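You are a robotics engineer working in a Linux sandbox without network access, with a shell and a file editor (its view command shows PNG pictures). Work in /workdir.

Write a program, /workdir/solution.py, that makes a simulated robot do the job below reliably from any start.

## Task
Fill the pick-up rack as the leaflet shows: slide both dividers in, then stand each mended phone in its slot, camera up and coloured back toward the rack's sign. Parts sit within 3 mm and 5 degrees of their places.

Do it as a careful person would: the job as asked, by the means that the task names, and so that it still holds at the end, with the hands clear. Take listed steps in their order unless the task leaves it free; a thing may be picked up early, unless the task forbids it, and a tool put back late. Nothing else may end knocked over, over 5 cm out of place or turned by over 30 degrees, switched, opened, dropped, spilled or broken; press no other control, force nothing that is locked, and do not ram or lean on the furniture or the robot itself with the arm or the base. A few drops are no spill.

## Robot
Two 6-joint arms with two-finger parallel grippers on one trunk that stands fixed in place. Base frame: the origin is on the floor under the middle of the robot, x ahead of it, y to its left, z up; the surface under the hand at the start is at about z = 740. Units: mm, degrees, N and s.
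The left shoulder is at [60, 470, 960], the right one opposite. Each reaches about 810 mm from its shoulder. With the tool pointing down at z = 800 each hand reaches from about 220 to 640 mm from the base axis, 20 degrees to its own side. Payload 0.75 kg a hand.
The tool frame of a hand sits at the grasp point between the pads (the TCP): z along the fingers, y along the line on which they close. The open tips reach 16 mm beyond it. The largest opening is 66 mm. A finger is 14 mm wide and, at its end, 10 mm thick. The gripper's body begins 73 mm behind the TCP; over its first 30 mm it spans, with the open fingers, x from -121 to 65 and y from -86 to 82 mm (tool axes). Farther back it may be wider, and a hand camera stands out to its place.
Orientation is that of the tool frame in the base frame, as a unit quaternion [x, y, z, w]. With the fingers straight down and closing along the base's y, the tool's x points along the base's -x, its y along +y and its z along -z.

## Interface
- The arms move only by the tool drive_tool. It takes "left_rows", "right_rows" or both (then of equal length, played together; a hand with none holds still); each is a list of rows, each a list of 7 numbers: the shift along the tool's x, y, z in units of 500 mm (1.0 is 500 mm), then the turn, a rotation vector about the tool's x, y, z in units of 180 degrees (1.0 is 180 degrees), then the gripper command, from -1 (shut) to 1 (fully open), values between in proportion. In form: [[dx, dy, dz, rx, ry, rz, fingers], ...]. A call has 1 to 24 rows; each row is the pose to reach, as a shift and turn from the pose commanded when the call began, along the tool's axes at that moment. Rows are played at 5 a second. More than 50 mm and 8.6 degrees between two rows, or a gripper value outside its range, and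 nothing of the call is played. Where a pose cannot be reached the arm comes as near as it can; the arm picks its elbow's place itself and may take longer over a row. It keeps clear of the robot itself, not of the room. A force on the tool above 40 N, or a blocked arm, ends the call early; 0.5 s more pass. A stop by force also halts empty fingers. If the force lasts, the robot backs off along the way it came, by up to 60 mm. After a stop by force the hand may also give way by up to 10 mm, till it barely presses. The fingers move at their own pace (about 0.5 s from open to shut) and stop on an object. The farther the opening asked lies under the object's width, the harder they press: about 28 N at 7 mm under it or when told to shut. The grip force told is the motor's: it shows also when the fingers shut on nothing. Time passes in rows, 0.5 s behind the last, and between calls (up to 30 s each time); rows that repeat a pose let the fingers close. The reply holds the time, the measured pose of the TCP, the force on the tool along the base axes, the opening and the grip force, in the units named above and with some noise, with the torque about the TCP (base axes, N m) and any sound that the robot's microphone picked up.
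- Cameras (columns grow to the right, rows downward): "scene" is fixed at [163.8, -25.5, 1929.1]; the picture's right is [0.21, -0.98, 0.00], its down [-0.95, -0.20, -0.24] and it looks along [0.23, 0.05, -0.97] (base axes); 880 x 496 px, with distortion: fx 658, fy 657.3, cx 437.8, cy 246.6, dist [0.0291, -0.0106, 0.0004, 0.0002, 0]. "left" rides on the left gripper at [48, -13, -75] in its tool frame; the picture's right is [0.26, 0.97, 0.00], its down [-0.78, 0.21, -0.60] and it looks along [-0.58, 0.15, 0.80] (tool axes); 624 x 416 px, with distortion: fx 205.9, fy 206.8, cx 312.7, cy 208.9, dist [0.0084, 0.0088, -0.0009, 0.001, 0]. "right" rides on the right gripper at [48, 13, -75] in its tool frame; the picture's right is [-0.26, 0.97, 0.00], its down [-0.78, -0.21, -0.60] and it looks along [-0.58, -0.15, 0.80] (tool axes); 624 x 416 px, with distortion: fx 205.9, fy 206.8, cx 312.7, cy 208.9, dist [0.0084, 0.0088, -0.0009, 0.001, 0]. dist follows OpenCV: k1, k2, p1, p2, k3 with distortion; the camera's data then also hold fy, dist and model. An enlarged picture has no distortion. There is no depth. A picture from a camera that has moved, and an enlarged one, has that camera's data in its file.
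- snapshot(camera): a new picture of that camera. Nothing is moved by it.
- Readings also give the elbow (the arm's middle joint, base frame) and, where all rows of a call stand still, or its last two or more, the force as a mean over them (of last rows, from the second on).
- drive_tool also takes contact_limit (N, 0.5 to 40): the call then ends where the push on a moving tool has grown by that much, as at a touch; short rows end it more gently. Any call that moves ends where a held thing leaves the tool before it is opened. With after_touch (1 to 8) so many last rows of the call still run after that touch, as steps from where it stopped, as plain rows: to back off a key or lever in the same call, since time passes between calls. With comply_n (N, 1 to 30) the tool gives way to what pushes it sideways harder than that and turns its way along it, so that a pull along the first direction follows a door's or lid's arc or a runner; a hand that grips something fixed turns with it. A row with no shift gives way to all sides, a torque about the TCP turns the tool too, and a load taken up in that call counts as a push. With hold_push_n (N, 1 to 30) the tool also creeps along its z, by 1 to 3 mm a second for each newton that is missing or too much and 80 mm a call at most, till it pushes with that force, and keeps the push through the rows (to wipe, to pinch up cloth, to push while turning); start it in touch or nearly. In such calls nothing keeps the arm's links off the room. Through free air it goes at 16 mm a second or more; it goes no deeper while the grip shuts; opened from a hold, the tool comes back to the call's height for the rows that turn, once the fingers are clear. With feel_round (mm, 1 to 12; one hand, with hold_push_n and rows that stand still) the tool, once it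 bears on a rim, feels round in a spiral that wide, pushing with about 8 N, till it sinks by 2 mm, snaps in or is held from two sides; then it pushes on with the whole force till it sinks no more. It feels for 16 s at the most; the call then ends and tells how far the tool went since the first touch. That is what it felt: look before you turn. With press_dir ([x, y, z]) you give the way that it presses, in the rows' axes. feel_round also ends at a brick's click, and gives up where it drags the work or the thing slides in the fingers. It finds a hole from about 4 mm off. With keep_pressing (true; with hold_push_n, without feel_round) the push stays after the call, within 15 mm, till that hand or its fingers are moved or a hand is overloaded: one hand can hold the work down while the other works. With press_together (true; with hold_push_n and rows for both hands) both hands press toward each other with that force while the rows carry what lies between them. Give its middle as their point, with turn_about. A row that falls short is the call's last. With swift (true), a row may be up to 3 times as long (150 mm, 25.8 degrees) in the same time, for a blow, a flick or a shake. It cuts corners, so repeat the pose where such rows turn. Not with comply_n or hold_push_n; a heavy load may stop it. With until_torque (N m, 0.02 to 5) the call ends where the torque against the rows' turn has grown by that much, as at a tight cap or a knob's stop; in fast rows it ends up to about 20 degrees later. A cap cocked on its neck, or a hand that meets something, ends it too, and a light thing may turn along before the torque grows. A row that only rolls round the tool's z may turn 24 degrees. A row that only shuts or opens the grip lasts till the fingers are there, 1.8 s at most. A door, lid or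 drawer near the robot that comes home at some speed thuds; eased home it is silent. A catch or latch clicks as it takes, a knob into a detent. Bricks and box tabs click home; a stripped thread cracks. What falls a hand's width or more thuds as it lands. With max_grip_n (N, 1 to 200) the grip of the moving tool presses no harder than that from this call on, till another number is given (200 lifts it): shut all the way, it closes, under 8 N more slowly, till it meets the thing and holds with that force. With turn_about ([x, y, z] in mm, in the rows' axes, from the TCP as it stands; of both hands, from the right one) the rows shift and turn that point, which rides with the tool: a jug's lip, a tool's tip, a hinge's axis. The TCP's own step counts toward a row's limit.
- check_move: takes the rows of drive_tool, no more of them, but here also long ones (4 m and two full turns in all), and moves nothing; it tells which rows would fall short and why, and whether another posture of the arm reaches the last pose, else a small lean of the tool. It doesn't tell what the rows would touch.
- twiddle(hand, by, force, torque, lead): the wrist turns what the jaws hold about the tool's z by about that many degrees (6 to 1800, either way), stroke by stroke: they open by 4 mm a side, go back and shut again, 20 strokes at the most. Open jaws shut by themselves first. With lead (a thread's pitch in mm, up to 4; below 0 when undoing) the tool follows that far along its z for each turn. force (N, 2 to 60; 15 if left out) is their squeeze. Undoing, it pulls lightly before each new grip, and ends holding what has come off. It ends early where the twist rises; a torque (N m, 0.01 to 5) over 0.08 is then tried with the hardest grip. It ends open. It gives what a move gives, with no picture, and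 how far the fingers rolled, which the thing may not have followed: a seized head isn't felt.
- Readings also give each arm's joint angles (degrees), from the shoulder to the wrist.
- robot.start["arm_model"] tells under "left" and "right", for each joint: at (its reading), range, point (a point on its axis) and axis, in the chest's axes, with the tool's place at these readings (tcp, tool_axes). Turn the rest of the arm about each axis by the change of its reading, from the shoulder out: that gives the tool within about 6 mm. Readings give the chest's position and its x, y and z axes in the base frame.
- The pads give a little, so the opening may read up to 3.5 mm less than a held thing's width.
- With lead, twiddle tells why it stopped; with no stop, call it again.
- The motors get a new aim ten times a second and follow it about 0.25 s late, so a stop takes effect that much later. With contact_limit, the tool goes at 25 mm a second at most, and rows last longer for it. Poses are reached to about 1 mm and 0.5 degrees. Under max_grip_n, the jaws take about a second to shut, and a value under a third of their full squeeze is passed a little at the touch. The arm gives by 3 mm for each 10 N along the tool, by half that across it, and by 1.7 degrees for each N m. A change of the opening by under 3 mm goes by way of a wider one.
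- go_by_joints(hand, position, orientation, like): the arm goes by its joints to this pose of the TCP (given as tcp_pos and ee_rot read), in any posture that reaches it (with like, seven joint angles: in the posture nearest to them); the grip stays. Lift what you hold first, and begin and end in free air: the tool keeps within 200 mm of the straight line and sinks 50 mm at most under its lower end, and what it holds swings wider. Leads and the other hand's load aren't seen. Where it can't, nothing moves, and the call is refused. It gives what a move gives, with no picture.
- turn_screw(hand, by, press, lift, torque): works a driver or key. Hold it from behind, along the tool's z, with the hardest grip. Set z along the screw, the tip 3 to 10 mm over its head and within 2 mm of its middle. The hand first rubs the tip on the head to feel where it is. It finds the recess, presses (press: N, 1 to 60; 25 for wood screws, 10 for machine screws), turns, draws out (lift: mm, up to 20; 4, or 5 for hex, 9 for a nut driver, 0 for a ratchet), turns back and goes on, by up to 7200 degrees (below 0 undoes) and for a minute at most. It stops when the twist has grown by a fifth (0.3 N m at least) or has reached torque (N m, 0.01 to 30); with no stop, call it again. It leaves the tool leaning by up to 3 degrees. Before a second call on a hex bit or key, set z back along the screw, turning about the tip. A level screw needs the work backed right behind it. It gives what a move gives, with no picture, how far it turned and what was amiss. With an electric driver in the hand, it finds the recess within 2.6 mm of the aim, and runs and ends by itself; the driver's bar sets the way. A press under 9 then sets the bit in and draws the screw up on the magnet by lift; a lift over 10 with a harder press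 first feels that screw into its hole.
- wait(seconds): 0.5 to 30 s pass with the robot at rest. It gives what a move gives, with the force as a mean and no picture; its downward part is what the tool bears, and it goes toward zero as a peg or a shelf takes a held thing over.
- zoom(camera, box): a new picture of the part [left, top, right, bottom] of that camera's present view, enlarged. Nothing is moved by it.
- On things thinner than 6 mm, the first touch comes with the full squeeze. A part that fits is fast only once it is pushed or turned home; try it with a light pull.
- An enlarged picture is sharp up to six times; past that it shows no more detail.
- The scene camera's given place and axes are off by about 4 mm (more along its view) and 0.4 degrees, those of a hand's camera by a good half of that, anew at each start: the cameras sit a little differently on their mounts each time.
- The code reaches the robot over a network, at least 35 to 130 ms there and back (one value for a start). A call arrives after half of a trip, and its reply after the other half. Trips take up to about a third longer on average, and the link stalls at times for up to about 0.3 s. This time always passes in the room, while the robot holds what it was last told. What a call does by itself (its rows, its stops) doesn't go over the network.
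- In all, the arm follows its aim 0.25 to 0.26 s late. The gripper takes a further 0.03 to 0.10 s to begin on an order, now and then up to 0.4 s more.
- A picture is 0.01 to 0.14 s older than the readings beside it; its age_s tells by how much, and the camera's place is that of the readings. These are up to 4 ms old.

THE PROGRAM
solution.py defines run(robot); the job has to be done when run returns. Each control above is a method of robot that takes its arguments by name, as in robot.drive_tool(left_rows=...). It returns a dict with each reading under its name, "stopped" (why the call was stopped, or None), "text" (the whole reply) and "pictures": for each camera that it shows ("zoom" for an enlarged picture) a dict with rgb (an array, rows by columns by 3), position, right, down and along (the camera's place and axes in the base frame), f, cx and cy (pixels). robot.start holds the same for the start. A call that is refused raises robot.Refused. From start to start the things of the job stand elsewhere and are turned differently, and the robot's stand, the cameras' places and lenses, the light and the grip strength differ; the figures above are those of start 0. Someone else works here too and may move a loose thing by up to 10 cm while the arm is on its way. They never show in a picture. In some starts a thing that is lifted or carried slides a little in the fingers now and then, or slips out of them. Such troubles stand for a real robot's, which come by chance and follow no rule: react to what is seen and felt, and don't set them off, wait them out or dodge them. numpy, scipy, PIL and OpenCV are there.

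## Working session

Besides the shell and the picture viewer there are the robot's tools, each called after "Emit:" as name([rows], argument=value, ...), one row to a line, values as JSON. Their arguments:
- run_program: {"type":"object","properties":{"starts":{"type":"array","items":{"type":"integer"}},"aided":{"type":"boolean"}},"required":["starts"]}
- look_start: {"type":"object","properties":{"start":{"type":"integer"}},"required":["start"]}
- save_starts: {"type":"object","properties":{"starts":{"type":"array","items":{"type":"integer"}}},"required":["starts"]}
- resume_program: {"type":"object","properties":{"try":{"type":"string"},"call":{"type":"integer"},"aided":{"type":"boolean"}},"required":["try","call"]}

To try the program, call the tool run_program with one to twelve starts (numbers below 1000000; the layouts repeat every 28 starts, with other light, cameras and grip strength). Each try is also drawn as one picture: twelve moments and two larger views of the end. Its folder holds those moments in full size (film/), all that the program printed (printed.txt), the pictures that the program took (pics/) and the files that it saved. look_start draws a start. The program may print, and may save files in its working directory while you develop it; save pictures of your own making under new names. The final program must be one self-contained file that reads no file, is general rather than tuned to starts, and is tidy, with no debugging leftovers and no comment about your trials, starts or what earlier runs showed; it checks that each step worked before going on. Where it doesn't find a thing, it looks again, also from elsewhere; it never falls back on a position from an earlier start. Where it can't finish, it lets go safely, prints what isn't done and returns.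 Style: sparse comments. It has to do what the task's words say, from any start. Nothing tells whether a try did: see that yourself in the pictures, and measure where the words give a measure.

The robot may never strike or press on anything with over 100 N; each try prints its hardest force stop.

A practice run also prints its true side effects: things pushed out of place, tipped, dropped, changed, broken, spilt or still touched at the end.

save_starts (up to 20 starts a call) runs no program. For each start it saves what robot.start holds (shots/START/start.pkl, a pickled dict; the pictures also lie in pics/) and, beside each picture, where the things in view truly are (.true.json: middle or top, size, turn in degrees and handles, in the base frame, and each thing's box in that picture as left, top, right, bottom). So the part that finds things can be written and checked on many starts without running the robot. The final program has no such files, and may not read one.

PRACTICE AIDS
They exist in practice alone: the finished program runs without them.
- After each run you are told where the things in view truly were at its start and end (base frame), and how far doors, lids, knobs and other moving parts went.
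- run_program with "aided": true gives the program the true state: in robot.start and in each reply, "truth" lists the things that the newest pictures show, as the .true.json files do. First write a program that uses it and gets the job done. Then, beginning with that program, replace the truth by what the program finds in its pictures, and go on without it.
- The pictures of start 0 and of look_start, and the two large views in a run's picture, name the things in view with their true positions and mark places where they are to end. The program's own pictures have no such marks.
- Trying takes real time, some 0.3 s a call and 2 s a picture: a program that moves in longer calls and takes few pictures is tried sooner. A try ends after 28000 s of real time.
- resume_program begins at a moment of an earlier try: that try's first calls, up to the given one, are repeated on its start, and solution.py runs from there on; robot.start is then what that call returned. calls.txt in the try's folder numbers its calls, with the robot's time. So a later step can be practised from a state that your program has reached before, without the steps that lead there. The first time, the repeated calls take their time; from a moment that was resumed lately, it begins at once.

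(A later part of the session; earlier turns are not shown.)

```bash
cd /workdir/dev; cat p4_vision.py; cat dbg.py
```

```text
# ---------------------------------------------------------------- fitting solids to pictures

DRAWS, SCATTER = np.random.default_rng(0).normal(size=(2500, 6)), np.random.default_rng(0).random((1500, 2))


def tone(rgb):
    """Two colour differences and the brightness, all logarithmic."""
    r, g, b = np.moveaxis(np.log(np.asarray(rgb, np.float32) + 12), -1, 0)
    return np.stack([(r - g) * 0.707, (r + g - 2 * b) * 0.408, (r + g + b) / 3], -1)


def unlike(tones, reference, shade=0.45):
    """How far tones lie from a reference tone. On strong colours hue counts most and shade least."""
    strength = np.hypot(*reference[:2])
    light = (tones[..., 2] - reference[2]) / (0.35 + 0.9 * strength)
    light = np.maximum(light, -shade * light)
    if strength < 0.13:
        return np.sqrt((((tones - reference)[..., :2] / 0.1) ** 2).sum(-1) + light ** 2)
    a, b = reference[:2] / strength
    along = np.maximum(tones[..., 0] * a + tones[..., 1] * b, 0)
    hue = (tones[..., 1] * a - tones[..., 0] * b) / (0.045 + 0.16 * along)
    return np.sqrt(hue ** 2 + (np.log((along + 0.06) / (strength + 0.06)) / 0.5) ** 2 + light ** 2)


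class View:
    """A picture without distortion. Poses called M are in the camera's frame."""

    def __init__(self, picture, gain=np.float32(1)):
        self.f, self.c = picture["f"], np.array([picture["cx"], picture["cy"]])
        U, _, V = np.linalg.svd(np.c_[picture["right"], picture["down"], picture["along"]])
        self.told = self.T = pose(U @ V, picture["position"])
        self.image = np.minimum(picture["rgb"].astype(np.float32) * gain, 255 * gain.min())
        self.size = np.array(self.image.shape[1::-1])
        self.blockers, self.camera, self.q = [], None, None

    def project(self, points):
        return self.pixels(apply(inv(self.T), points))

    def pixels(self, P):
        return self.c + self.f * P[..., :2] / np.maximum(P[..., 2:], 1e-3)

    def rays(self, u):
        return np.concatenate([(u - self.c) / self.f, np.ones(u.shape[:-1] + (1,))], -1)

    def inside(self, u, margin):
        return ((u >= margin) & (u <= self.size - 1 - margin)).all(-1)

    def sample(self, u, image=None):
        u = u.astype(np.float32)
        return cv2.remap(self.image if image is None else image, u[..., 0], u[..., 1], cv2.INTER_LINEAR,
                         borderMode=cv2.BORDER_REPLICATE)

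    def hidden(self, P):
        out = np.zeros(P.shape[:-1], bool)
        for solid, M in self.blockers:
            out |= hit(solid, M, P)[0] < 1
        return out

    def edge_points(self, solid, M, spacing):
        """Visible points on edges: on the solid, in the picture, their normals there, and which are outline."""
        E = solid.edges
        facing = ((E[:, 2:4] * (inv(M)[:3, 3] - E[:, :1])).sum(-1) > 0) & ~mirrors(solid, M, E[:, 2:4])
        rim = facing.sum(1) == 1
        shown = rim | (facing.all(1) & ((E[:, 2] * E[:, 3]).sum(1) < 0.8))
        inner = np.where(rim[:, None], -np.where(facing[:, :1], E[:, 3], E[:, 2]), unit(E[:, 4] - E[:, 0]))[shown]
        E, rim = E[shown], rim[shown]
        length = np.linalg.norm(self.pixels(apply(M, E[:, 0])) - self.pixels(apply(M, E[:, 1])), axis=1)
        ends = np.r_[0, np.cumsum(np.clip(length / spacing, 1e-3, 80))]
        at = np.arange(0.5, ends[-1])
        i = np.searchsorted(ends, at) - 1
        X = E[i, 0] + ((at - ends[i]) / np.diff(ends)[i])[:, None] * (E[i, 1] - E[i, 0])
        P = apply(M, X)
        u = self.pixels(P)
        keep = (P[:, 2] > 20) & self.inside(u, 4) & ~self.hidden(P)
        if len(solid.pieces) > 1:
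            keep &= hit(solid, M, P)[0] > 1 - 0.6 / np.linalg.norm(P, axis=1)
        along = unit(self.pixels(apply(M, X + 0.1 * unit(E[i, 1] - E[i, 0]))) - u)
        n = np.c_[-along[:, 1], along[:, 0]]
        inward = self.pixels(apply(M, X + 0.1 * inner[i])) - u
        n[(n * inward).sum(1) > 0] *= -1
        return X[keep], u[keep], n[keep], rim[i][keep]

    def profiles(self, u, n, offsets, blur):
        image = cv2.GaussianBlur(self.image, (0, 0), blur)
        line = u[:, None] + offsets[..., None] * n[:, None]
        side = np.c_[n[:, 1], -n[:, 0]][:, None]
        return sum(self.sample(line + k * side, image) for k in (-2, 0, 2)) / 3

    def slopes(self, M, X, n):
        """Pixels that edge points move along their normals, for each mm and degree of the solid."""
        P = apply(M, X)
        z = P[:, 2:]
        g = self.f * np.c_[n / z, -(n * P[:, :2]).sum(1, keepdims=True) / z ** 2] @ M[:3, :3]
        return np.c_[g, np.radians(np.cross(X, g))]

    def colour_of(self, solid, M):
        """Taken from the faces that are seen most squarely, since gloss pales the others."""
        corners = np.clip(self.pixels(apply(M, solid.points)), 0, self.size - 1)
        u = corners.min(0) + np.ptp(corners, axis=0) * SCATTER
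        depth, square, _ = facing(solid, M, self.rays(u))
        u, depth, square = u[square > 0], depth[square > 0], square[square > 0]
        shown = ~self.hidden(self.rays(u) * depth[:, None])
        if shown.sum() < 5:
            return np.zeros(3)
        return np.median(self.sample(u[None, shown & (square >= min(0.5, np.sort(square[shown])[-5] * 0.8))])[0], 0)


def mirrors(solid, M, normals):
    """A phone's screen seen nearly edge on shows only its surroundings."""
    return (normals[..., 2] < -0.99) & (solid is PHONE and aspect(M) > -0.3)


def aspect(M):
    """1 where a phone turns its back to the camera, -1 where it turns its screen."""
    return unit(inv(M)[:3, 3])[2]


def hit(solid, M, rays):
    back = inv(M)
    depth, face = solid.cast(back[:3, 3], rays.reshape(-1, 3) @ back[:3, :3].T)
    return depth.reshape(rays.shape[:-1]), face.reshape(rays.shape[:-1])


def facing(solid, M, rays):
    """Where rays meet a solid, the cosine of their slant (0 on a phone's screen, -1 for a miss) and the normals."""
    depth, face = hit(solid, M, rays)
    normal = solid.planes[face, :3] @ M[:3, :3].T
    square = -(normal * unit(rays)).sum(-1) * ((solid.planes[face, 2] > -0.99) | (solid is not PHONE))
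    return depth, np.where(face < 0, -1, square), normal


class Edges:
    """Points on a solid's edges, with a score for each offset at which the edge might truly lie."""

    def __init__(self, view, X, u, n, rim, scores, step):
        self.view, self.X, self.u, self.n, self.rim, self.scores = view, X, u, n, rim, scores
        self.step, self.reach = step * np.ones((len(X), 1)), scores.shape[1] // 2

    def search(self, M, root):
        """The best pose out of many drawn from the spread root."""
        J = self.view.slopes(M, self.X, self.n) @ root / self.step
        rows = np.arange(len(J))
        centre, spread = np.zeros(6), np.eye(6) * 1.2
        for _ in range(6):
            blur = np.clip(0.15 * np.sqrt(((J @ spread) ** 2).sum(1).mean()), 0.7, 3)
            scores = np.pad(gaussian_filter1d(self.scores.clip(0) ** 2, blur, axis=1) * blur, ((0, 0), (1, 1)))
            trial = centre + DRAWS @ spread.T
            at = np.clip(np.rint(trial @ J.T).astype(int) + self.reach + 1, 0, scores.shape[1] - 1)
            best = trial[np.argsort(0.001 * (trial ** 2).sum(1) - scores[rows, at].mean(1))[:40]]
            centre, spread = best[:10].mean(0), np.linalg.cholesky(np.cov(best.T) * 1.5 + 1e-4 * np.eye(6))
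        return M @ twist(root @ best[0])

    def settle(self, M, guess, root, wide):
        """Least squares on the pose and on how much blur swells the outline."""
        a, b, c = self.scores[:, :-2], self.scores[:, 1:-1], self.scores[:, 2:]
        weight = np.where((b > a) & (b >= c) & (b > 0.25), b, 0) ** 3
        place = np.arange(1 - self.reach, self.reach) + np.clip((a - c) / np.minimum(a - 2 * b + c, -1e-6), -1, 1) / 2
        prior, swell = block_diag(inv(root @ root.T), 2.0), 0.0
        for sigma in np.geomspace(wide, 0.8, 8):
            now = ((self.view.pixels(apply(M, self.X)) - self.u) * self.n).sum(1) + swell * self.rim
            error = place * self.step - now[:, None]
            w = weight * np.exp(-0.5 * (error / (sigma * self.step)) ** 2)
            total = w.sum(1)
            self.found = total / (total + 0.05)
            J = np.c_[self.view.slopes(M, self.X, self.n), self.rim]
            trust = self.found / (2 * self.step[:, 0]) ** 2
            H = J.T @ (J * trust[:, None])
            pull = J.T @ (trust * (w * error).sum(1) / (total + 1e-9)) - prior @ np.r_[untwist(inv(guess) @ M), swell]
            step = np.linalg.solve(H + prior, pull)
            M, swell = M @ twist(step[:6]), swell + step[6]
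        self.information = H[:6, :6] - np.outer(H[6, :6], H[6, :6]) / (H + prior)[6, 6]
        return M

    def result(self, M):
        weights = 1 / self.step[:, 0]
        return Fit(M, np.average(self.found, weights=weights), self.information, weights.sum())


def outline_edges(view, solid, M, colour, step, reach):
    X, u, n, rim = view.edge_points(solid, M, 6)
    if rim.sum() < 12:
        return None
    beside = view.rays(u[:, None] + np.array([-2.5, 2.5])[:, None] * step * n[:, None])
    _, square, normal = facing(solid, M, beside)
    keep = rim | (square >= 0).all(1) if len(solid.pieces) == 1 else rim & (square[:, 1] < 0)
    if keep.sum() < 12:
        return None
    X, u, n, rim, square = X[keep], u[keep], n[keep], rim[keep], np.where(rim, square[:, 0], square.min(1))[keep]
    more_lit = np.diff(normal[keep] @ view.T[2, :3])
    steps = np.maximum(step, 0.4 * view.f / apply(M, X)[:, 2:])
    real = view.profiles(u, n, np.arange(-reach - 3, reach + 4) * steps, 0.6 * step)
    far = unlike(tone(real), tone(colour))
    within, beyond = (far[:, :-6] + far[:, 1:-5]) / 2, (far[:, 5:-1] + far[:, 6:]) / 2
    against_light = np.clip(-2 * more_lit * np.sign((real[:, 4:-2] - real[:, 2:-4]).sum(2)), 0, 1)
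    fitting = np.where(rim[:, None],
                       0.7 + 0.7 * (beyond - within) / (beyond + within + 0.3) - 0.15 * np.clip(within - 1.5, 0, 3),
                       0.9 - 0.25 * np.clip(np.maximum(within, beyond) - 1.5, 0, 3))
    if solid is PHONE:
        fitting += (0.8 - fitting) * np.clip(2.25 - 5 * abs(square[:, None]), 0, 1)
    fitting -= 0.35 * against_light * ~rim[:, None]
    change = np.linalg.norm(real[:, 4:-2] - real[:, 2:-4], axis=2)
    level = real[:, 3:-3].mean(2).min(1, keepdims=True) * 0.05 + 4
    peak = change / maximum_filter1d(change + 1e-3, 5, axis=1)
    scores = peak * change / (change + level) * gaussian_filter1d(fitting.clip(0.2, 1), 1.0, axis=1)
    return Edges(view, X, u, n, rim, scores, steps)


def face_shades(solid):
    normal, offset = solid.planes[:, :3], -solid.planes[:, 3]
    outer = ((abs(normal[:, 0]) > 0.99) & (offset > 128)) | ((abs(normal[:, 1]) > 0.99) & (offset > 57))
    _, first, kind = np.unique(np.c_[np.round(normal * 2.4) + 0.0, outer], axis=0, return_index=True,
                               return_inverse=True)
    up = normal[first, 2]
    return kind.ravel(), np.where(up > 0.85, 1, np.where(up > 0.2, 0.88, np.where(outer[first], 0.66, 0.48)))


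RACK_KIND, RACK_SHADE = face_shades(RACK)


def rack_edges(view, M, step, reach, learn):
    """The rack's edges lie close together, so whole rendered profiles are matched."""
    X, u, n, _ = view.edge_points(RACK, M, 7)
    half, none = 4, len(RACK_SHADE)
    rays = view.rays(u[:, None] + np.arange(-3 * half - 1, 3 * half + 2)[:, None] / 3 * step * n[:, None])
    depth, face = hit(RACK, M, rays)
    keep = ~view.hidden(rays[:, ::13] * np.minimum(depth[:, ::13, None], 2000)).any(1)
    if keep.sum() < 20:
        return None
    X, u, n, face = X[keep], u[keep], n[keep], face[keep]
    kind = np.where(face < 0, none, RACK_KIND[face])
    real = view.profiles(u, n, np.arange(-half - reach, half + reach + 1) * step, 0.55 * step)
    middle, coarse = real[:, reach:reach + 2 * half + 1], kind[:, 1::3]
    colours = np.r_[RACK_SHADE, 0][:, None] ** [1, 1, 1.6] * np.percentile(middle[coarse < none], 80, axis=0)
    for k in range(none * learn):
        pure = (kind[:, :-2:3] == k) & (coarse == k) & (kind[:, 2::3] == k)
        if pure.sum() > 15:
            colours[k] = np.median(middle[pure], 0)
    light = (middle.sum(2) * (coarse < none)).sum(1) / (colours[coarse].sum((1, 2)) + 1)
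    model = colours[kind] * (light.clip(0.3, 1.3)[:, None, None] if learn else 1)
    behind = np.where(coarse[:, :1] == none, real[:, 0], real[:, -1])
    model = np.where((kind == none)[..., None], behind[:, None], model)
    model = np.diff(gaussian_filter1d(model, 2.4, axis=1, mode="nearest")[:, 1::3], axis=1)
    model *= np.hanning(2 * half + 4)[2:-2, None] ** 0.5
    windows = np.lib.stride_tricks.sliding_window_view(np.diff(real, axis=1), 2 * half, axis=1)
    size = np.sqrt((model ** 2).sum((1, 2)))[:, None]
    scores = np.einsum("nsck,nkc->ns", windows, model) / (size + 3)
    scores /= np.sqrt((windows ** 2).sum((2, 3)) + (0.6 * size) ** 2 + 16)
    keep = size[:, 0] > 7
    if keep.sum() < 20:
        return None
    return Edges(view, X[keep], u[keep], n[keep], np.zeros(keep.sum()), scores[keep], step)


Fit = namedtuple("Fit", "M quality information points", defaults=[0.0, np.zeros((6, 6)), 0])


def spread(*parts):
    """Root of the sum of spreads, each given as (frame within the solid's frame, six deviations or a root)."""
    total = np.zeros((6, 6))
    for T, deviations in parts:
        R = T[:3, :3]
        A = np.block([[R, np.radians(np.cross(T[:3, 3], R.T).T)], [np.zeros((3, 3)), R]])
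        A = A @ (np.diag(deviations) if np.ndim(deviations) == 1 else deviations)
        total += A @ A.T
    return np.linalg.cholesky(total)


def fit_outline(view, solid, guess, root, colour):
    X, _, n, _ = view.edge_points(solid, guess, 12)
    span = 2.8 * np.sqrt(((view.slopes(guess, X, n) @ root) ** 2).sum(1).max(initial=0))
    first = np.clip(span / 25, 1.5, 3)
    M = guess
    for step, reach in (first, int(np.clip(span / first, 6, 35))), (1.5, 7), (1, 5), (1, 3):
        edges = outline_edges(view, solid, M, colour, step, reach)
        if edges is None:
            return Fit(guess)
        if M is guess:
            M = edges.settle(edges.search(M, root), guess, root, 1.5)
        else:
            M = edges.settle(M, guess, root, reach / 2)
        colour = view.colour_of(solid, M) if solid is PHONE else colour
    return edges.result(M)


def turn_onto_rack(view, M, widest, rolls):
    """Turns the camera so that the rack's edges meet those in the picture best."""
    _, u, n, _ = view.edge_points(RACK, M, 9)
    if len(u) < 20:
        return M
    face = hit(RACK, M, view.rays(u[:, None] + np.array([-4, 4])[:, None] * n[:, None]))[1]
    contrast = np.diff(np.where(face < 0, 0.3, RACK_SHADE[RACK_KIND[face]]))[:, 0]
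    grey = np.log(cv2.GaussianBlur(view.image[..., 0], (0, 0), 2.5) + 20)
    slope = np.dstack([cv2.Sobel(grey, cv2.CV_32F, 1, 0), cv2.Sobel(grey, cv2.CV_32F, 0, 1)]) / 8
    slope /= np.linalg.norm(slope, axis=2, keepdims=True) + 0.015
    rays = view.rays(u)
    axis = unit(rays.mean(0))
    across = unit(np.cross([0, 1, 0], axis))
    axes = np.array([across, np.cross(axis, across)])
    steps = np.arange(-widest, widest, max(np.degrees(3 / view.f), widest / 30))
    grid = np.stack(np.meshgrid(steps, steps), -1).reshape(-1, 2)
    best = -np.inf, np.eye(3)
    for roll in np.arange(-int(rolls / 1.5), int(rolls / 1.5) + 1) * 1.5:
        P = rays @ rot(axis * roll).T
        moves = np.array([view.pixels(P @ rot(a).T) - view.pixels(P @ rot(-a).T) for a in axes]) / 2
        U = view.pixels(P).astype(np.float32) + np.tensordot(grid, moves, 1).astype(np.float32)
        score = (np.einsum("gnk,nk->gn", view.sample(U, slope), n.astype(np.float32)) * view.inside(U, 0)) @ contrast
        if score.max() > best[0]:
            best = score.max(), rot(grid[score.argmax()] @ axes) @ rot(axis * roll)
    return pose(best[1]) @ M


def onto_silhouette(view, M, guess, root):
    """Within the rack a fit can be off by the width of a chamfer; against the table it cannot."""
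    for step, reach in (1.5, 7), (1, 5):
        edges = outline_edges(view, RACK, M, COLOURS["rack"], step, reach)
        if edges is not None:
            start = edges.search(M, np.diag([0.5, 2, 0.5, 0.05, 0.05, 0.4])) if step > 1 else M
            M = edges.settle(start, guess, root, 2)
    return M


def fit_rack(view, guess, root):
    widest = min(np.degrees(2.5 * np.linalg.norm(root[:3]) / np.linalg.norm(guess[:3, 3])), 9)
    M = guess
    if widest > 2.5 or view.camera == "scene":
        M = turn_onto_rack(view, guess, widest, max(widest, 2 * np.linalg.norm(root[5])))
    for step, reach in (2.5, 6), (1.6, 5), (1, 5), (1, 3):
        if reach == 3:
            M = onto_silhouette(view, M, guess, root)
        edges = rack_edges(view, M, step, reach, step < 2)
        if edges is None:
            return Fit(guess)
        M = edges.settle(M, guess, root, reach * 0.6)
    return edges.result(M)


# ================================================================ development only
import pickle, time, sys, traceback
np.set_printoptions(suppress=True, linewidth=200, precision=1)
DBG = SimpleNamespace(truth={}, log=[], n=0, calls=0, robot=None, t0=time.time(), last=None, save=True, job=None, rest={}, held=lambda: [a.load.colour + ' mended phone' for a in (DBG.job.arms if DBG.job else []) if a.load])
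def _truth(thing, T=None):
    T = thing.pose if T is None else T
    if thing.solid is RACK: t = DBG.truth.get('pick-up rack'); z = 740
    elif thing.solid is PHONE: t = DBG.truth.get(thing.colour + ' mended phone'); z = t and t[0]['centre'][2]
    else: t = DBG.truth.get('rack divider')
    if not t or T is None: return ''
    mid = apply(T, [0, 0, 48.5 if thing.solid is RACK else 52 if thing.solid is DIVIDER else 0])
    t = min(t, key=lambda a: np.linalg.norm(mid - a['centre']))
    return 'err %s yaw %.1f (tilt %.0f/%.0f)' % (mid - t['centre'], wrap(heading(T) - t['yaw']), np.degrees(np.arccos(min(1, abs(T[2, 2])))), t['tilt'])
class Spy:
    def __init__(s, r): s.r = r; s.start = r.start; s.Refused = r.Refused; s.take(r.start)
    def take(s, reply):
        new = {}
        for t in reply.get('truth') or []: new.setdefault(t['name'], []).append(t)
        for k, v in new.items():
            old = DBG.rest.setdefault(k, v)
            if k != 'rack divider' and 'mailer' not in k and k not in DBG.held() and np.linalg.norm(np.subtract(old[0]['centre'], v[0]['centre'])) + abs(wrap(old[0]['yaw'] - v[0]['yaw'])) * (v[0]['tilt'] < 45) > 3.5:
                print('  MOVED c%d' % DBG.calls, k, old[0]['centre'], old[0]['yaw'], '->', v[0]['centre'], v[0]['yaw'], 'tilt', v[0]['tilt']); DBG.rest[k] = v
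            elif k in DBG.held(): DBG.rest[k] = v
        DBG.truth.update(new)
        if 'right_tcp_pos' in reply: DBG.last = reply
        return reply
    def __getattr__(s, name):
        def call(**k):
            DBG.calls += 1
            r = s.take(getattr(s.r, name)(**k))
            if r.get('stopped'): print('  STOPPED', DBG.calls, r['stopped'])
            if name == 'drive_tool':
                DBG.log.append(dict(call=DBG.calls, args=k, reply={a: b for a, b in r.items() if a != 'pictures'}))
                if 'ound' in r['text'] or 'short' in r['text']: print('  TEXT', DBG.calls, [l for l in r['text'].split('\n') if 'ound' in l or 'short' in l])
            return r
        return call
def _draw(view, items, name):
    im = np.ascontiguousarray(np.clip(view.image[:, :, ::-1], 0, 255).astype(np.uint8))
    for solid, M, col in items:
        for p in view.edge_points(solid, M, 6)[1]: cv2.circle(im, tuple((p * 8).astype(int).tolist()), 7, col, -1, cv2.LINE_AA, 3)
    cv2.imwrite(name, im, [cv2.IMWRITE_JPEG_QUALITY, 88])
def _wrapfit(f, rack):
    def g(view, *a):
        fit = f(view, *a); solid, guess = (RACK, a[0]) if rack else a[:2]
        DBG.n += 1
        DBG.fit = 'f%03d' % DBG.n
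        if DBG.save:
            _draw(view, [(solid, guess, (255, 0, 0)), (solid, fit.M, (0, 0, 255))], 'f%03d_c%03d.jpg' % (DBG.n, DBG.calls))
        kind = 'R' if rack else 'P' if solid is PHONE else 'D' if solid is DIVIDER else solid.corners
        DBG.log.append(dict(call=DBG.calls, n=DBG.n, kind=kind, args=a if rack else a[1:], fit=tuple(fit), T=view.T, told=view.told, q=view.q, camera=view.camera,
                            gain=view.gain, f=view.f, c=view.c, blockers=[('R' if s is RACK else s.corners, M) for s, M in view.blockers]))
        return fit
    return g
fit_outline, fit_rack = _wrapfit(fit_outline, False), _wrapfit(fit_rack, True)
_vi = View.__init__
def _vinit(s, picture, gain=np.float32(1)): _vi(s, picture, gain); s.gain = gain
View.__init__ = _vinit
_fit = Bench.fit
def _bfit(s, thing, view, T, root):
    fit = _fit(s, thing, view, T, root)
    x = ' plain %.2f end %.2f' % (plainness(view, fit.M), camera_end(view, fit.M)) if thing.solid is PHONE and thing.seat is None and thing not in [a.load for a in s.rig.arms.values()] else ''
    col = '' if thing.solid is RACK else ' col %.1f' % unlike(tone(view.colour_of(thing.solid, fit.M)), tone(COLOURS[thing.colour]))
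    print('  %s c%d %s %s q %.2f n %d%s%s d %s %s' % (DBG.fit, DBG.calls, view.camera, thing.name, fit.quality, fit.points, col, x, untwist(inv(T) @ view.T @ fit.M), _truth(thing, view.T @ fit.M)))
    return fit
Bench.fit = _bfit
def _trace(cls, name, after=None):
    f = getattr(cls, name)
    def g(s, *a, **k):
        c = DBG.calls
        if not after: print(' >', name, c, 't', DBG.last['t'], *[getattr(x, 'name', getattr(x, 'side', '')) for x in a])
        r = f(s, *a, **k)
        if after: after(s, c, r, *a, **k)
        return r
    setattr(cls, name, g)
def _line(s, c, r, arm, T, *a, **k):
    print('    line c%d' % DBG.calls, arm.side, 'off', untwist(inv(T) @ arm.tool()), 'F', np.array(DBG.last[arm.side + '_wrist_force']), 'w', arm.width, *([] if not (arm.load and arm.grasp.final and DBG.job) else ['foot', DBG.job.foot_error(arm.load, DBG.job.over(arm.load, (0, 0, 0))).mean(0)]))
def _go(s, c, r, arm, T, *a, **k):
    print('    go c%d-%d' % (c, DBG.calls), arm.side, 'at', T[:3, 3], 'q', arm.q.round(), 'off', untwist(inv(T) @ arm.tool()), 'w', arm.width)
def _grip(s, c, r, arm, o, *a, **k): print('    grip c%d' % DBG.calls, arm.side, o, 'w', arm.width, DBG.last[arm.side + '_grip_force'])
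_trace(Rig, 'line', _line); _trace(Rig, 'grip', _grip)
if 'Job' in globals():
    _trace(Job, 'go', _go)
    _ji = Job.__init__
    def _jinit(s, r): _ji(s, r); DBG.job = s
    Job.__init__ = _jinit
    def _true(thing):
        T = DBG.truth.get('pick-up rack'); t = DBG.truth.get('rack divider' if thing.solid is DIVIDER else thing.colour + ' mended phone')
        if not (T and t): return ''
        R = pose(rz(T[0]['yaw']), [*T[0]['centre'][:2], 740]); want = apply(thing.place, [0, 0, 52 * (thing.solid is DIVIDER)])
        t = min(t, key=lambda a: np.linalg.norm(apply(inv(R), a['centre']) - want)); return 'TRUE %s tilt %s' % (apply(inv(R), t['centre']) - want, t['tilt'])
    def _seat(thing, seat):
        mid = shift(z=52 * (thing.solid is DIVIDER))
        return '%s %s %.1f mm %.1f deg %s' % (thing.name, (seat @ mid - thing.place @ mid)[:3, 3], *apart(seat @ mid, thing.place @ mid), _true(thing))
    def _check(s, c, r, thing, view): print('  CHECK' if r is not None else '  UNSEEN', _seat(thing, thing.seat if r is None else r))
    _trace(Job, 'check', _check)
    def _agreed(s, c, r, thing):
        for t in s.bench.riders(s.rack):
            if t is thing or t.solid is PHONE: print('  AGREED' if t.checked else '  LOST', _seat(t, t.seat))
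    _trace(Job, 'review', _agreed)
    def _front(s, c, r, aside): print('  FRONT', aside, apply(inv(s.rack.pose @ shift(z=95)), (s.right.tool() @ s.right.lens)[:3, 3]))
    _trace(Job, 'go_in_front', _front)
    def _co(s, c, r, arm, thing, grasp, look): print('  HOLD', arm.side, 'wide' if grasp.width > 20 else 'flat', 'final' if grasp.final else '', 'tip', apply(arm.grasp.G, [PAD_X, 0, TIP]), 'dir', arm.grasp.G[:3, 2] * 10, 'q', arm.q.round())
    _trace(Job, 'close_on', _co)
    for _n in 'drag draw_rack_near calibrate put_back pick hand_over insert seat straighten search recover review show'.split():
        if hasattr(Job, _n): _trace(Job, _n)
_run = run if 'run' in globals() else None
def run(robot):
    out = sys.stdout; sys.stdout = open('dbg.txt', 'w', 1)
    try: (experiment if 'experiment' in globals() else _run)(Spy(robot))
    except Exception: traceback.print_exc(file=sys.stdout)
    finally:
        sys.stdout.close(); sys.stdout = out
        print(''.join([l for l in open('dbg.txt') if not l.startswith(' ')][-14:]), end='')
        print('calls', DBG.calls, 'real', round(time.time() - DBG.t0), 'sim', DBG.last['t'])
        pickle.dump(DBG.log, open('log.pkl', 'wb'))
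```

```bash
cd /workdir/dev; f=../runs/027_start68/dbg.txt; grep -n 'black' $f | cut -c1-230 | head -70; sed -n 620,666p $f | cut -c1-200 | grep -v -E 'scene (white|blue|orange|green|pink|red|yellow|purple)'
```

```text
11:  f009 c15 scene black phone q 0.69 n 202 col 0.7 plain 0.99 end 2.88 d [-0.7  2.7  1.8  6.3 -1.7 -2.1] err [-3.5  3.8  1.8] yaw 0.8 (tilt 7/10)
12:  f010 c15 scene black phone q 0.72 n 215 col 0.7 plain 0.99 end 3.04 d [-2.5 -8.7 -2.4 10.9 -0.7 -3.7] err [-1.8  2.  -2.4] yaw -0.7 (tilt 11/10)
13:  f011 c15 scene black phone q 0.69 n 202 col 0.7 plain 0.99 end 2.87 d [-1.7 15.6 -0.5  5.2 -1.4 -1.6] err [-2.5  3.8 -0.5] yaw 1.4 (tilt 5/10)
14:  f012 c16 scene black phone q 0.53 n 209 col 1.2 plain 0.98 end 0.00 d [-0.3 -0.2 -0.8  3.7 -5.   1.5] err [  0.7 148.8  -0.8] yaw -171.7 (tilt 6/10)
15:  f013 c16 scene black phone q 0.54 n 208 col 1.2 plain 0.98 end 0.00 d [ -0.2 -13.1  -1.1   4.2  -4.9   1.7] err [  0.8 148.9  -1.1] yaw -171.5 (tilt 6/10)
16:  f014 c16 scene black phone q 0.54 n 208 col 1.2 plain 0.98 end 0.00 d [-0.5 12.7 -0.4  4.  -4.7  1.6] err [  0.5 148.7  -0.4] yaw -171.5 (tilt 6/10)
17:  f015 c17 scene black phone q 0.14 n 206 col 1.1 plain 0.10 end -0.03 d [ 0.9 -1.4  0.6  1.1  9.4 -0.8] err [-34.8 -23.6   0.6] yaw -119.7 (tilt 9/10)
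18:  f016 c18 scene black phone q 0.10 n 143 col 2.2 plain 0.13 end 2.80 d [ 6.7 -0.1  0.   0.3  4.   0.2] err [ -48.1 -164.4    0. ] yaw -89.8 (tilt 4/10)
65:  f055 c68 scene black phone q 0.71 n 216 col 0.7 plain 0.99 end 3.01 d [-1.2  5.1 -6.5 -0.2  0.6 -0.3] err [-1.7 -4.3 -7.4] yaw -0.9 (tilt 11/10)
66:  f056 c68 scene black phone q 0.70 n 215 col 0.7 plain 0.99 end 3.01 d [ 0.4 -7.1 -2.7  0.3  0.1 -0.6] err [-3.2 -4.2 -3.5] yaw -1.3 (tilt 11/10)
67:  f057 c68 scene black phone q 0.67 n 203 col 0.7 plain 0.99 end 2.87 d [ 1.7 17.7  0.1 -5.4 -1.2  1.7] err [-4.2 -2.3 -1. ] yaw 0.8 (tilt 6/10)
68:  f058 c69 scene black phone q 0.67 n 202 col 0.7 plain 0.99 end 2.84 d [-1.   1.1  2.6  5.5 -2.  -2.1] err [-5.6 -2.2  2.6] yaw 0.8 (tilt 6/10)
69:  f059 c69 scene black phone q 0.67 n 202 col 0.7 plain 0.99 end 2.83 d [ -0.5 -11.9   4.1   6.2  -2.   -2.4] err [-6.1 -2.2  4.1] yaw 0.5 (tilt 6/10)
70:  f060 c69 scene black phone q 0.68 n 202 col 0.7 plain 0.99 end 2.83 d [-1.8 14.1  0.6  4.9 -1.8 -1.9] err [-4.8 -2.2  0.6] yaw 1.0 (tilt 5/10)
71:  f061 c70 scene black phone q 0.54 n 207 col 1.2 plain 0.98 end 0.00 d [ 1.1  0.9 -0.4  3.4 -5.1  1.1] err [ -0.4 142.4  -0.4] yaw -172.1 (tilt 6/10)
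72:  f062 c70 scene black phone q 0.54 n 208 col 1.2 plain 0.98 end 0.00 d [  1.1 -12.   -0.3   3.3  -5.1   1. ] err [ -0.4 142.5  -0.3] yaw -172.1 (tilt 6/10)
73:  f063 c70 scene black phone q 0.53 n 209 col 1.2 plain 0.98 end 0.00 d [ 1.  13.9 -0.2  3.7 -5.   1.1] err [ -0.5 142.4  -0.2] yaw -172.0 (tilt 6/10)
74:  f064 c71 scene black phone q 0.10 n 183 col 2.2 plain 0.13 end 3.06 d [ 6.5 -0.2 -1.3  0.1 -1.6  1.7] err [ -50.6 -169.5   -1.3] yaw -88.3 (tilt 2/10)
75:  f065 c72 scene black phone q 0.10 n 126 col 2.2 plain 0.10 end 0.11 d [ 7.   2.  -4.7  5.9 -2.   7.6] err [-256.9 -343.7   -4.7] yaw -88.5 (tilt 6/10)
622: > pick 400 t 579.2 black phone
624:  f302 c403 left black phone q 0.54 n 121 col 0.5 plain 0.78 end 2.15 d [-1.5 10.9  7.7 -8.6 -1.5  1.5] err [ -3.6 -13.4   7.6] yaw 0.4 (tilt 2/10)
625:  f303 c403 left black phone q 0.55 n 122 col 0.4 plain 0.80 end 2.17 d [-1.6 12.   8.6  0.4  0.   1.9] err [ -3.9 -16.1   6.7] yaw 0.9 (tilt 0/10)
626:  f304 c403 left black phone q 0.48 n 125 col 0.4 plain 0.74 end 2.22 d [-2.4  3.1  3.8  1.5  4.7 -3.1] err [-1.7 -6.7  2.3] yaw -3.1 (tilt 13/10)
627:Trying again: the black phone is not where it was.
631:  f306 c407 scene black phone q 0.72 n 217 col 0.7 plain 0.99 end 3.02 d [-1.2 -0.4 -2.9  0.1 -0.7  0. ] err [-2.6 -4.3 -4.9] yaw -1.1 (tilt 11/10)
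632:  f307 c407 scene black phone q 0.72 n 215 col 0.7 plain 0.99 end 3.01 d [ -0.4 -13.1  -1.    0.3  -0.7  -0.1] err [-3.4 -4.2 -3. ] yaw -1.1 (tilt 11/10)
633:  f308 c407 scene black phone q 0.73 n 216 col 0.7 plain 0.99 end 2.99 d [-2.9 11.4 -7.3 -0.4  0.2  0.2] err [-0.8 -4.2 -9.5] yaw -0.8 (tilt 10/10)
634:  f309 c408 scene black phone q 0.67 n 201 col 0.7 plain 0.99 end 2.85 d [-1.4 -1.5  1.2  4.  -1.9 -1.5] err [-5.  -2.1  1.2] yaw 1.4 (tilt 4/10)
635:  f310 c408 scene black phone q 0.62 n 203 col 0.7 plain 0.99 end 3.07 d [ -2.1 -12.2  -0.3   9.9  -1.1  -3.7] err [-4.4 -4.4 -0.3] yaw -0.8 (tilt 10/10)
636:  f311 c408 scene black phone q 0.67 n 203 col 0.7 plain 0.99 end 2.87 d [-2.1 11.5 -0.5  4.6 -1.7 -1.8] err [-4.3 -2.2 -0.5] yaw 1.2 (tilt 5/10)
637:  f312 c409 scene black phone q 0.54 n 208 col 1.2 plain 0.98 end 0.00 d [ 1.   1.  -0.3  4.1 -5.   1.3] err [ -0.5 142.5  -0.3] yaw -171.9 (tilt 6/10)
638:  f313 c409 scene black phone q 0.54 n 208 col 1.2 plain 0.98 end 0.00 d [  0.9 -12.1   0.1   3.8  -4.9   1.2] err [ -0.6 142.4   0.1] yaw -172.0 (tilt 6/10)
639:  f314 c409 scene black phone q 0.54 n 208 col 1.2 plain 0.98 end 0.00 d [ 1.1 13.9 -0.5  4.1 -5.1  1.3] err [ -0.4 142.4  -0.5] yaw -171.9 (tilt 7/10)
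640:  f315 c410 scene black phone q 0.13 n 206 col 2.4 plain 0.01 end 0.07 d [ -4.1  -0.    3.3   2.  -11.6   1. ] err [-259.1 -392.6    3.3] yaw -84.1 (tilt 12/10)
641:  f316 c411 scene black phone q 0.12 n 169 col 2.2 plain 0.42 end -1.28 d [-1.8 -2.6 -2.7 -1.4 -0.  -1.8] err [-251.5 -150.4   -2.7] yaw -86.8 (tilt 1/10)
645:  f320 c415 scene black phone q 0.72 n 217 col 0.7 plain 0.99 end 3.01 d [-1.3 -0.5 -3.3  0.1 -0.6  0. ] err [-2.5 -4.3 -5.4] yaw -1.0 (tilt 11/10)
646:  f321 c415 scene black phone q 0.72 n 215 col 0.7 plain 0.99 end 3.01 d [ -0.5 -13.1  -1.1   0.3  -0.7  -0. ] err [-3.3 -4.2 -3.1] yaw -1.1 (tilt 11/10)
647:  f322 c415 scene black phone q 0.73 n 216 col 0.7 plain 0.99 end 2.98 d [-2.9 11.4 -7.3 -0.5  0.2  0.2] err [-0.8 -4.2 -9.5] yaw -0.8 (tilt 10/10)
648:  f323 c416 scene black phone q 0.67 n 201 col 0.7 plain 0.99 end 2.85 d [-1.4 -1.5  1.1  4.4 -1.9 -1.7] err [-5.  -2.1  1.1] yaw 1.2 (tilt 5/10)
649:  f324 c416 scene black phone q 0.62 n 203 col 0.7 plain 0.99 end 3.07 d [ -2.1 -12.2  -0.3  10.   -1.1  -3.7] err [-4.4 -4.4 -0.3] yaw -0.8 (tilt 10/10)
650:  f325 c416 scene black phone q 0.68 n 203 col 0.7 plain 0.99 end 2.82 d [-2.  11.4 -0.3  4.7 -1.7 -1.8] err [-4.4 -2.  -0.3] yaw 1.1 (tilt 5/10)
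651:  f326 c417 scene black phone q 0.54 n 208 col 1.2 plain 0.98 end 0.00 d [ 1.1  1.  -0.4  4.  -5.   1.3] err [ -0.4 142.5  -0.4] yaw -171.9 (tilt 6/10)
652:  f327 c417 scene black phone q 0.54 n 209 col 1.2 plain 0.98 end 0.00 d [  1.  -12.   -0.    3.6  -4.8   1.1] err [ -0.5 142.5  -0. ] yaw -172.0 (tilt 6/10)
653:  f328 c417 scene black phone q 0.54 n 208 col 1.2 plain 0.98 end 0.00 d [ 1.2 14.  -0.6  4.2 -5.   1.3] err [ -0.3 142.5  -0.6] yaw -171.9 (tilt 7/10)
654:  f329 c418 scene black phone q 0.13 n 205 col 2.4 plain 0.01 end 0.32 d [ -4.1  -0.    3.4   2.2 -11.7   1. ] err [-256.6 -392.6    3.4] yaw -84.2 (tilt 12/10)
655:  f330 c419 scene black phone q 0.12 n 167 col 2.2 plain 0.42 end -1.28 d [-6.4 -2.8 -1.5 -1.   0.   1.2] err [-251.8 -150.2   -1.5] yaw -86.8 (tilt 1/10)
656: > pick 419 t 591.7 black phone
658:  f332 c423 left black phone q 0.55 n 164 col 0.3 plain 0.95 end 2.61 d [-1.5  2.7 -2.9  3.5  3.2 -1.8] err [-2.7 -7.2 -4.4] yaw -1.9 (tilt 14/10)
659:  f333 c423 left black phone q 0.35 n 195 col 0.4 plain 0.85 end 2.03 d [ 1.3 13.4  5.5  1.5  0.3  4.4] err [ -6.9 -17.    3.6] yaw 3.6 (tilt 2/10)
660:  f334 c423 left black phone q 0.59 n 153 col 0.3 plain 0.95 end 2.60 d [-1.3  2.7 -2.7  3.7  3.3 -1.9] err [-2.8 -7.2 -4.2] yaw -1.9 (tilt 14/10)
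662:  f335 c425 left black phone q 0.49 n 107 col 0.9 plain 0.54 end 2.66 d [-2.1  2.6  4.7 -1.3  1.  -1.9] err [-1.2 -8.8  0.9] yaw -3.5 (tilt 13/10)
663:  f336 c425 left black phone q 0.52 n 114 col 0.9 plain 0.66 end 2.18 d [ 1.6  6.1 14.5  0.4  0.1  3.3] err [ -5.3 -12.9  10.1] yaw 0.9 (tilt 1/10)
664:  f337 c425 left black phone q 0.50 n 104 col 0.9 plain 0.54 end 2.73 d [-2.   1.1  5.3  0.7  0.6 -2.8] err [-1.1 -7.3  1.1] yaw -4.5 (tilt 15/10)
665:Trying again: the black phone is not where it was.
669:  f339 c429 scene black phone q 0.71 n 216 col 0.7 plain 0.99 end 3.00 d [-0.6 -4.  -3.  -3.2 -3.3  1.7] err [-1.3 -4.2 -8.2] yaw -0.9 (tilt 11/10)
670:  f340 c429 scene black phone q 0.72 n 216 col 0.7 plain 0.99 end 3.02 d [  0.5 -15.8   0.4  -2.6  -3.8   1.6] err [-2.7 -4.4 -4.7] yaw -1.1 (tilt 11/10)
671:  f341 c429 scene black phone q 0.72 n 217 col 0.7 plain 0.99 end 3.01 d [-1.6  8.2 -5.9 -3.8 -3.1  1.9] err [ -0.2  -4.3 -11.2] yaw -0.7 (tilt 10/10)
672:  f342 c430 scene black phone q 0.67 n 202 col 0.7 plain 0.99 end 2.89 d [-1.7 -1.5  0.5  4.5 -1.9 -1.7] err [-4.7 -2.2  0.5] yaw 1.2 (tilt 5/10)
673:  f343 c430 scene black phone q 0.72 n 216 col 0.7 plain 0.99 end 3.06 d [ -2.6 -12.6  -1.5  11.3  -0.9  -4.2] err [-3.9 -4.1 -1.5] yaw -1.3 (tilt 11/10)
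674:  f344 c430 scene black phone q 0.68 n 203 col 0.7 plain 0.99 end 2.85 d [-2.1 11.4 -0.5  4.9 -1.7 -1.9] err [-4.3 -2.  -0.5] yaw 1.0 (tilt 5/10)
675:  f345 c431 scene black phone q 0.54 n 207 col 1.2 plain 0.98 end 0.00 d [ 1.1  1.  -0.5  3.2 -5.   1. ] err [ -0.4 142.5  -0.5] yaw -172.1 (tilt 6/10)
676:  f346 c431 scene black phone q 0.54 n 207 col 1.2 plain 0.98 end 0.00 d [  1.2 -12.   -0.7   3.5  -5.    1.1] err [ -0.3 142.5  -0.7] yaw -172.1 (tilt 6/10)
677:  f347 c431 scene black phone q 0.54 n 208 col 1.2 plain 0.98 end 0.00 d [ 1.  13.9 -0.2  3.6 -5.   1.1] err [ -0.5 142.4  -0.2] yaw -172.1 (tilt 6/10)
678:  f348 c432 scene black phone q 0.13 n 205 col 2.4 plain 0.01 end 0.32 d [ -4.1   0.    3.3   2.1 -11.6   1.1] err [-256.6 -392.6    3.3] yaw -84.1 (tilt 12/10)
679:  f349 c433 scene black phone q 0.12 n 178 col 2.2 plain 0.42 end -1.23 d [-2.3 -2.4 -1.7 -1.2 -3.6 -0.8] err [-251.7 -150.9   -1.7] yaw -85.8 (tilt 4/10)
683:  f353 c437 scene black phone q 0.71 n 216 col 0.7 plain 0.99 end 3.01 d [-0.5 -3.8 -2.6 -3.1 -3.4  1.7] err [-1.5 -4.3 -7.8] yaw -1.0 (tilt 11/10)
684:  f354 c437 scene black phone q 0.72 n 216 col 0.7 plain 0.99 end 3.03 d [  0.4 -15.8   0.4  -2.6  -3.9   1.6] err [-2.7 -4.4 -4.8] yaw -1.1 (tilt 11/10)
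685:  f355 c437 scene black phone q 0.71 n 217 col 0.7 plain 0.99 end 3.01 d [-1.6  8.2 -5.9 -3.8 -3.1  1.9] err [ -0.2  -4.3 -11.1] yaw -0.7 (tilt 10/10)
686:  f356 c438 scene black phone q 0.67 n 203 col 0.7 plain 0.99 end 2.90 d [-1.8 -1.4  0.3  4.5 -1.9 -1.7] err [-4.6 -2.3  0.3] yaw 1.2 (tilt 5/10)
687:  f357 c438 scene black phone q 0.63 n 202 col 0.7 plain 0.99 end 3.09 d [ -2.4 -12.2  -0.8   9.9  -1.   -3.7] err [-4.2 -4.4 -0.8] yaw -0.7 (tilt 10/10)
  AGREED green phone [ 0.4  0.3 -0. ] 0.5 mm 0.2 deg TRUE [ 0.3 -0.6 -0.5] tilt 90
  AGREED pink phone [-0.4 -0.7 -0. ] 0.8 mm 0.1 deg TRUE [ 0.1 -1.3 -0.5] tilt 90
 > pick 400 t 579.2 black phone
    go c401-402 left at [619.  270.7 835.3] q [-13.  54.  48. -20.  74.  91.] off [-1.8 -0.5 -1.5 -0.1  0.   0.1] w 66.0
  f302 c403 left black phone q 0.54 n 121 col 0.5 plain 0.78 end 2.15 d [-1.5 10.9  7.7 -8.6 -1.5  1.5] err [ -3.6 -13.4   7.6] yaw 0.4 (tilt 2/10)
  f303 c403 left black phone q 0.55 n 122 col 0.4 plain 0.80 end 2.17 d [-1.6 12.   8.6  0.4  0.   1.9] err [ -3.9 -16.1   6.7] yaw 0.9 (tilt 0/10)
  f304 c403 left black phone q 0.48 n 125 col 0.4 plain 0.74 end 2.22 d [-2.4  3.1  3.8  1.5  4.7 -3.1] err [-1.7 -6.7  2.3] yaw -3.1 (tilt 13/10)
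Trying again: the black phone is not where it was.
 > recover 403 t 586.1
    go c403-404 left at [ 289.8  699.8 1030. ] q [ 45.  -6. 102.   2.  85.  -0.] off [-1.4  0.8 -0.6 -0.3 -0.2 -0.1] w 66.0
  f305 c406 scene rack q 0.76 n 723 d [ 0.  -0.  -2.1 -0.1  0.  -0. ] err [-5.4 -1.6 -1.6] yaw -0.2 (tilt 0/0)
  f306 c407 scene black phone q 0.72 n 217 col 0.7 plain 0.99 end 3.02 d [-1.2 -0.4 -2.9  0.1 -0.7  0. ] err [-2.6 -4.3 -4.9] yaw -1.1 (tilt 11/10)
  f307 c407 scene black phone q 0.72 n 215 col 0.7 plain 0.99 end 3.01 d [ -0.4 -13.1  -1.    0.3  -0.7  -0.1] err [-3.4 -4.2 -3. ] yaw -1.1 (tilt 11/10)
  f308 c407 scene black phone q 0.73 n 216 col 0.7 plain 0.99 end 2.99 d [-2.9 11.4 -7.3 -0.4  0.2  0.2] err [-0.8 -4.2 -9.5] yaw -0.8 (tilt 10/10)
  f309 c408 scene black phone q 0.67 n 201 col 0.7 plain 0.99 end 2.85 d [-1.4 -1.5  1.2  4.  -1.9 -1.5] err [-5.  -2.1  1.2] yaw 1.4 (tilt 4/10)
  f310 c408 scene black phone q 0.62 n 203 col 0.7 plain 0.99 end 3.07 d [ -2.1 -12.2  -0.3   9.9  -1.1  -3.7] err [-4.4 -4.4 -0.3] yaw -0.8 (tilt 10/10)
  f311 c408 scene black phone q 0.67 n 203 col 0.7 plain 0.99 end 2.87 d [-2.1 11.5 -0.5  4.6 -1.7 -1.8] err [-4.3 -2.2 -0.5] yaw 1.2 (tilt 5/10)
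  f312 c409 scene black phone q 0.54 n 208 col 1.2 plain 0.98 end 0.00 d [ 1.   1.  -0.3  4.1 -5.   1.3] err [ -0.5 142.5  -0.3] yaw -171.9 (tilt 6/10)
  f313 c409 scene black phone q 0.54 n 208 col 1.2 plain 0.98 end 0.00 d [  0.9 -12.1   0.1   3.8  -4.9   1.2] err [ -0.6 142.4   0.1] yaw -172.0 (tilt 6/10)
  f314 c409 scene black phone q 0.54 n 208 col 1.2 plain 0.98 end 0.00 d [ 1.1 13.9 -0.5  4.1 -5.1  1.3] err [ -0.4 142.4  -0.5] yaw -171.9 (tilt 7/10)
  f315 c410 scene black phone q 0.13 n 206 col 2.4 plain 0.01 end 0.07 d [ -4.1  -0.    3.3   2.  -11.6   1. ] err [-259.1 -392.6    3.3] yaw -84.1 (tilt 12/10)
  f316 c411 scene black phone q 0.12 n 169 col 2.2 plain 0.42 end -1.28 d [-1.8 -2.6 -2.7 -1.4 -0.  -1.8] err [-251.5 -150.4   -2.7] yaw -86.8 (tilt 1/10)
  f320 c415 scene black phone q 0.72 n 217 col 0.7 plain 0.99 end 3.01 d [-1.3 -0.5 -3.3  0.1 -0.6  0. ] err [-2.5 -4.3 -5.4] yaw -1.0 (tilt 11/10)
  f321 c415 scene black phone q 0.72 n 215 col 0.7 plain 0.99 end 3.01 d [ -0.5 -13.1  -1.1   0.3  -0.7  -0. ] err [-3.3 -4.2 -3.1] yaw -1.1 (tilt 11/10)
  f322 c415 scene black phone q 0.73 n 216 col 0.7 plain 0.99 end 2.98 d [-2.9 11.4 -7.3 -0.5  0.2  0.2] err [-0.8 -4.2 -9.5] yaw -0.8 (tilt 10/10)
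  f323 c416 scene black phone q 0.67 n 201 col 0.7 plain 0.99 end 2.85 d [-1.4 -1.5  1.1  4.4 -1.9 -1.7] err [-5.  -2.1  1.1] yaw 1.2 (tilt 5/10)
  f324 c416 scene black phone q 0.62 n 203 col 0.7 plain 0.99 end 3.07 d [ -2.1 -12.2  -0.3  10.   -1.1  -3.7] err [-4.4 -4.4 -0.3] yaw -0.8 (tilt 10/10)
  f325 c416 scene black phone q 0.68 n 203 col 0.7 plain 0.99 end 2.82 d [-2.  11.4 -0.3  4.7 -1.7 -1.8] err [-4.4 -2.  -0.3] yaw 1.1 (tilt 5/10)
  f326 c417 scene black phone q 0.54 n 208 col 1.2 plain 0.98 end 0.00 d [ 1.1  1.  -0.4  4.  -5.   1.3] err [ -0.4 142.5  -0.4] yaw -171.9 (tilt 6/10)
  f327 c417 scene black phone q 0.54 n 209 col 1.2 plain 0.98 end 0.00 d [  1.  -12.   -0.    3.6  -4.8   1.1] err [ -0.5 142.5  -0. ] yaw -172.0 (tilt 6/10)
  f328 c417 scene black phone q 0.54 n 208 col 1.2 plain 0.98 end 0.00 d [ 1.2 14.  -0.6  4.2 -5.   1.3] err [ -0.3 142.5  -0.6] yaw -171.9 (tilt 7/10)
  f329 c418 scene black phone q 0.13 n 205 col 2.4 plain 0.01 end 0.32 d [ -4.1  -0.    3.4   2.2 -11.7   1. ] err [-256.6 -392.6    3.4] yaw -84.2 (tilt 12/10)
  f330 c419 scene black phone q 0.12 n 167 col 2.2 plain 0.42 end -1.28 d [-6.4 -2.8 -1.5 -1.   0.   1.2] err [-251.8 -150.2   -1.5] yaw -86.8 (tilt 1/10)
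 > pick 419 t 591.7 black phone
    go c420-422 left at [561.7 256.4 845. ] q [-30.  33.  90.  37.  39. 124.] off [ 0.2  0.9  0.   0.   0.1 -0.1] w 66.0
  f332 c423 left black phone q 0.55 n 164 col 0.3 plain 0.95 end 2.61 d [-1.5  2.7 -2.9  3.5  3.2 -1.8] err [-2.7 -7.2 -4.4] yaw -1.9 (tilt 14/10)
  f333 c423 left black phone q 0.35 n 195 col 0.4 plain 0.85 end 2.03 d [ 1.3 13.4  5.5  1.5  0.3  4.4] err [ -6.9 -17.    3.6] yaw 3.6 (tilt 2/10)
  f334 c423 left black phone q 0.59 n 153 col 0.3 plain 0.95 end 2.60 d [-1.3  2.7 -2.7  3.7  3.3 -1.9] err [-2.8 -7.2 -4.2] yaw -1.9 (tilt 14/10)
    go c423-424 left at [613.2 259.7 836.4] q [-13.  50.  56. -24.  67.  96.] off [-1.1  1.2 -1.2 -0.3 -0.4  0.2] w 66.0
  f335 c425 left black phone q 0.49 n 107 col 0.9 plain 0.54 end 2.66 d [-2.1  2.6  4.7 -1.3  1.  -1.9] err [-1.2 -8.8  0.9] yaw -3.5 (tilt 13/10)
  f336 c425 left black phone q 0.52 n 114 col 0.9 plain 0.66 end 2.18 d [ 1.6  6.1 14.5  0.4  0.1  3.3] err [ -5.3 -12.9  10.1] yaw 0.9 (tilt 1/10)
  f337 c425 left black phone q 0.50 n 104 col 0.9 plain 0.54 end 2.73 d [-2.   1.1  5.3  0.7  0.6 -2.8] err [-1.1 -7.3  1.1] yaw -4.5 (tilt 15/10)
Trying again: the black phone is not where it was.
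 > recover 425 t 618.2
```

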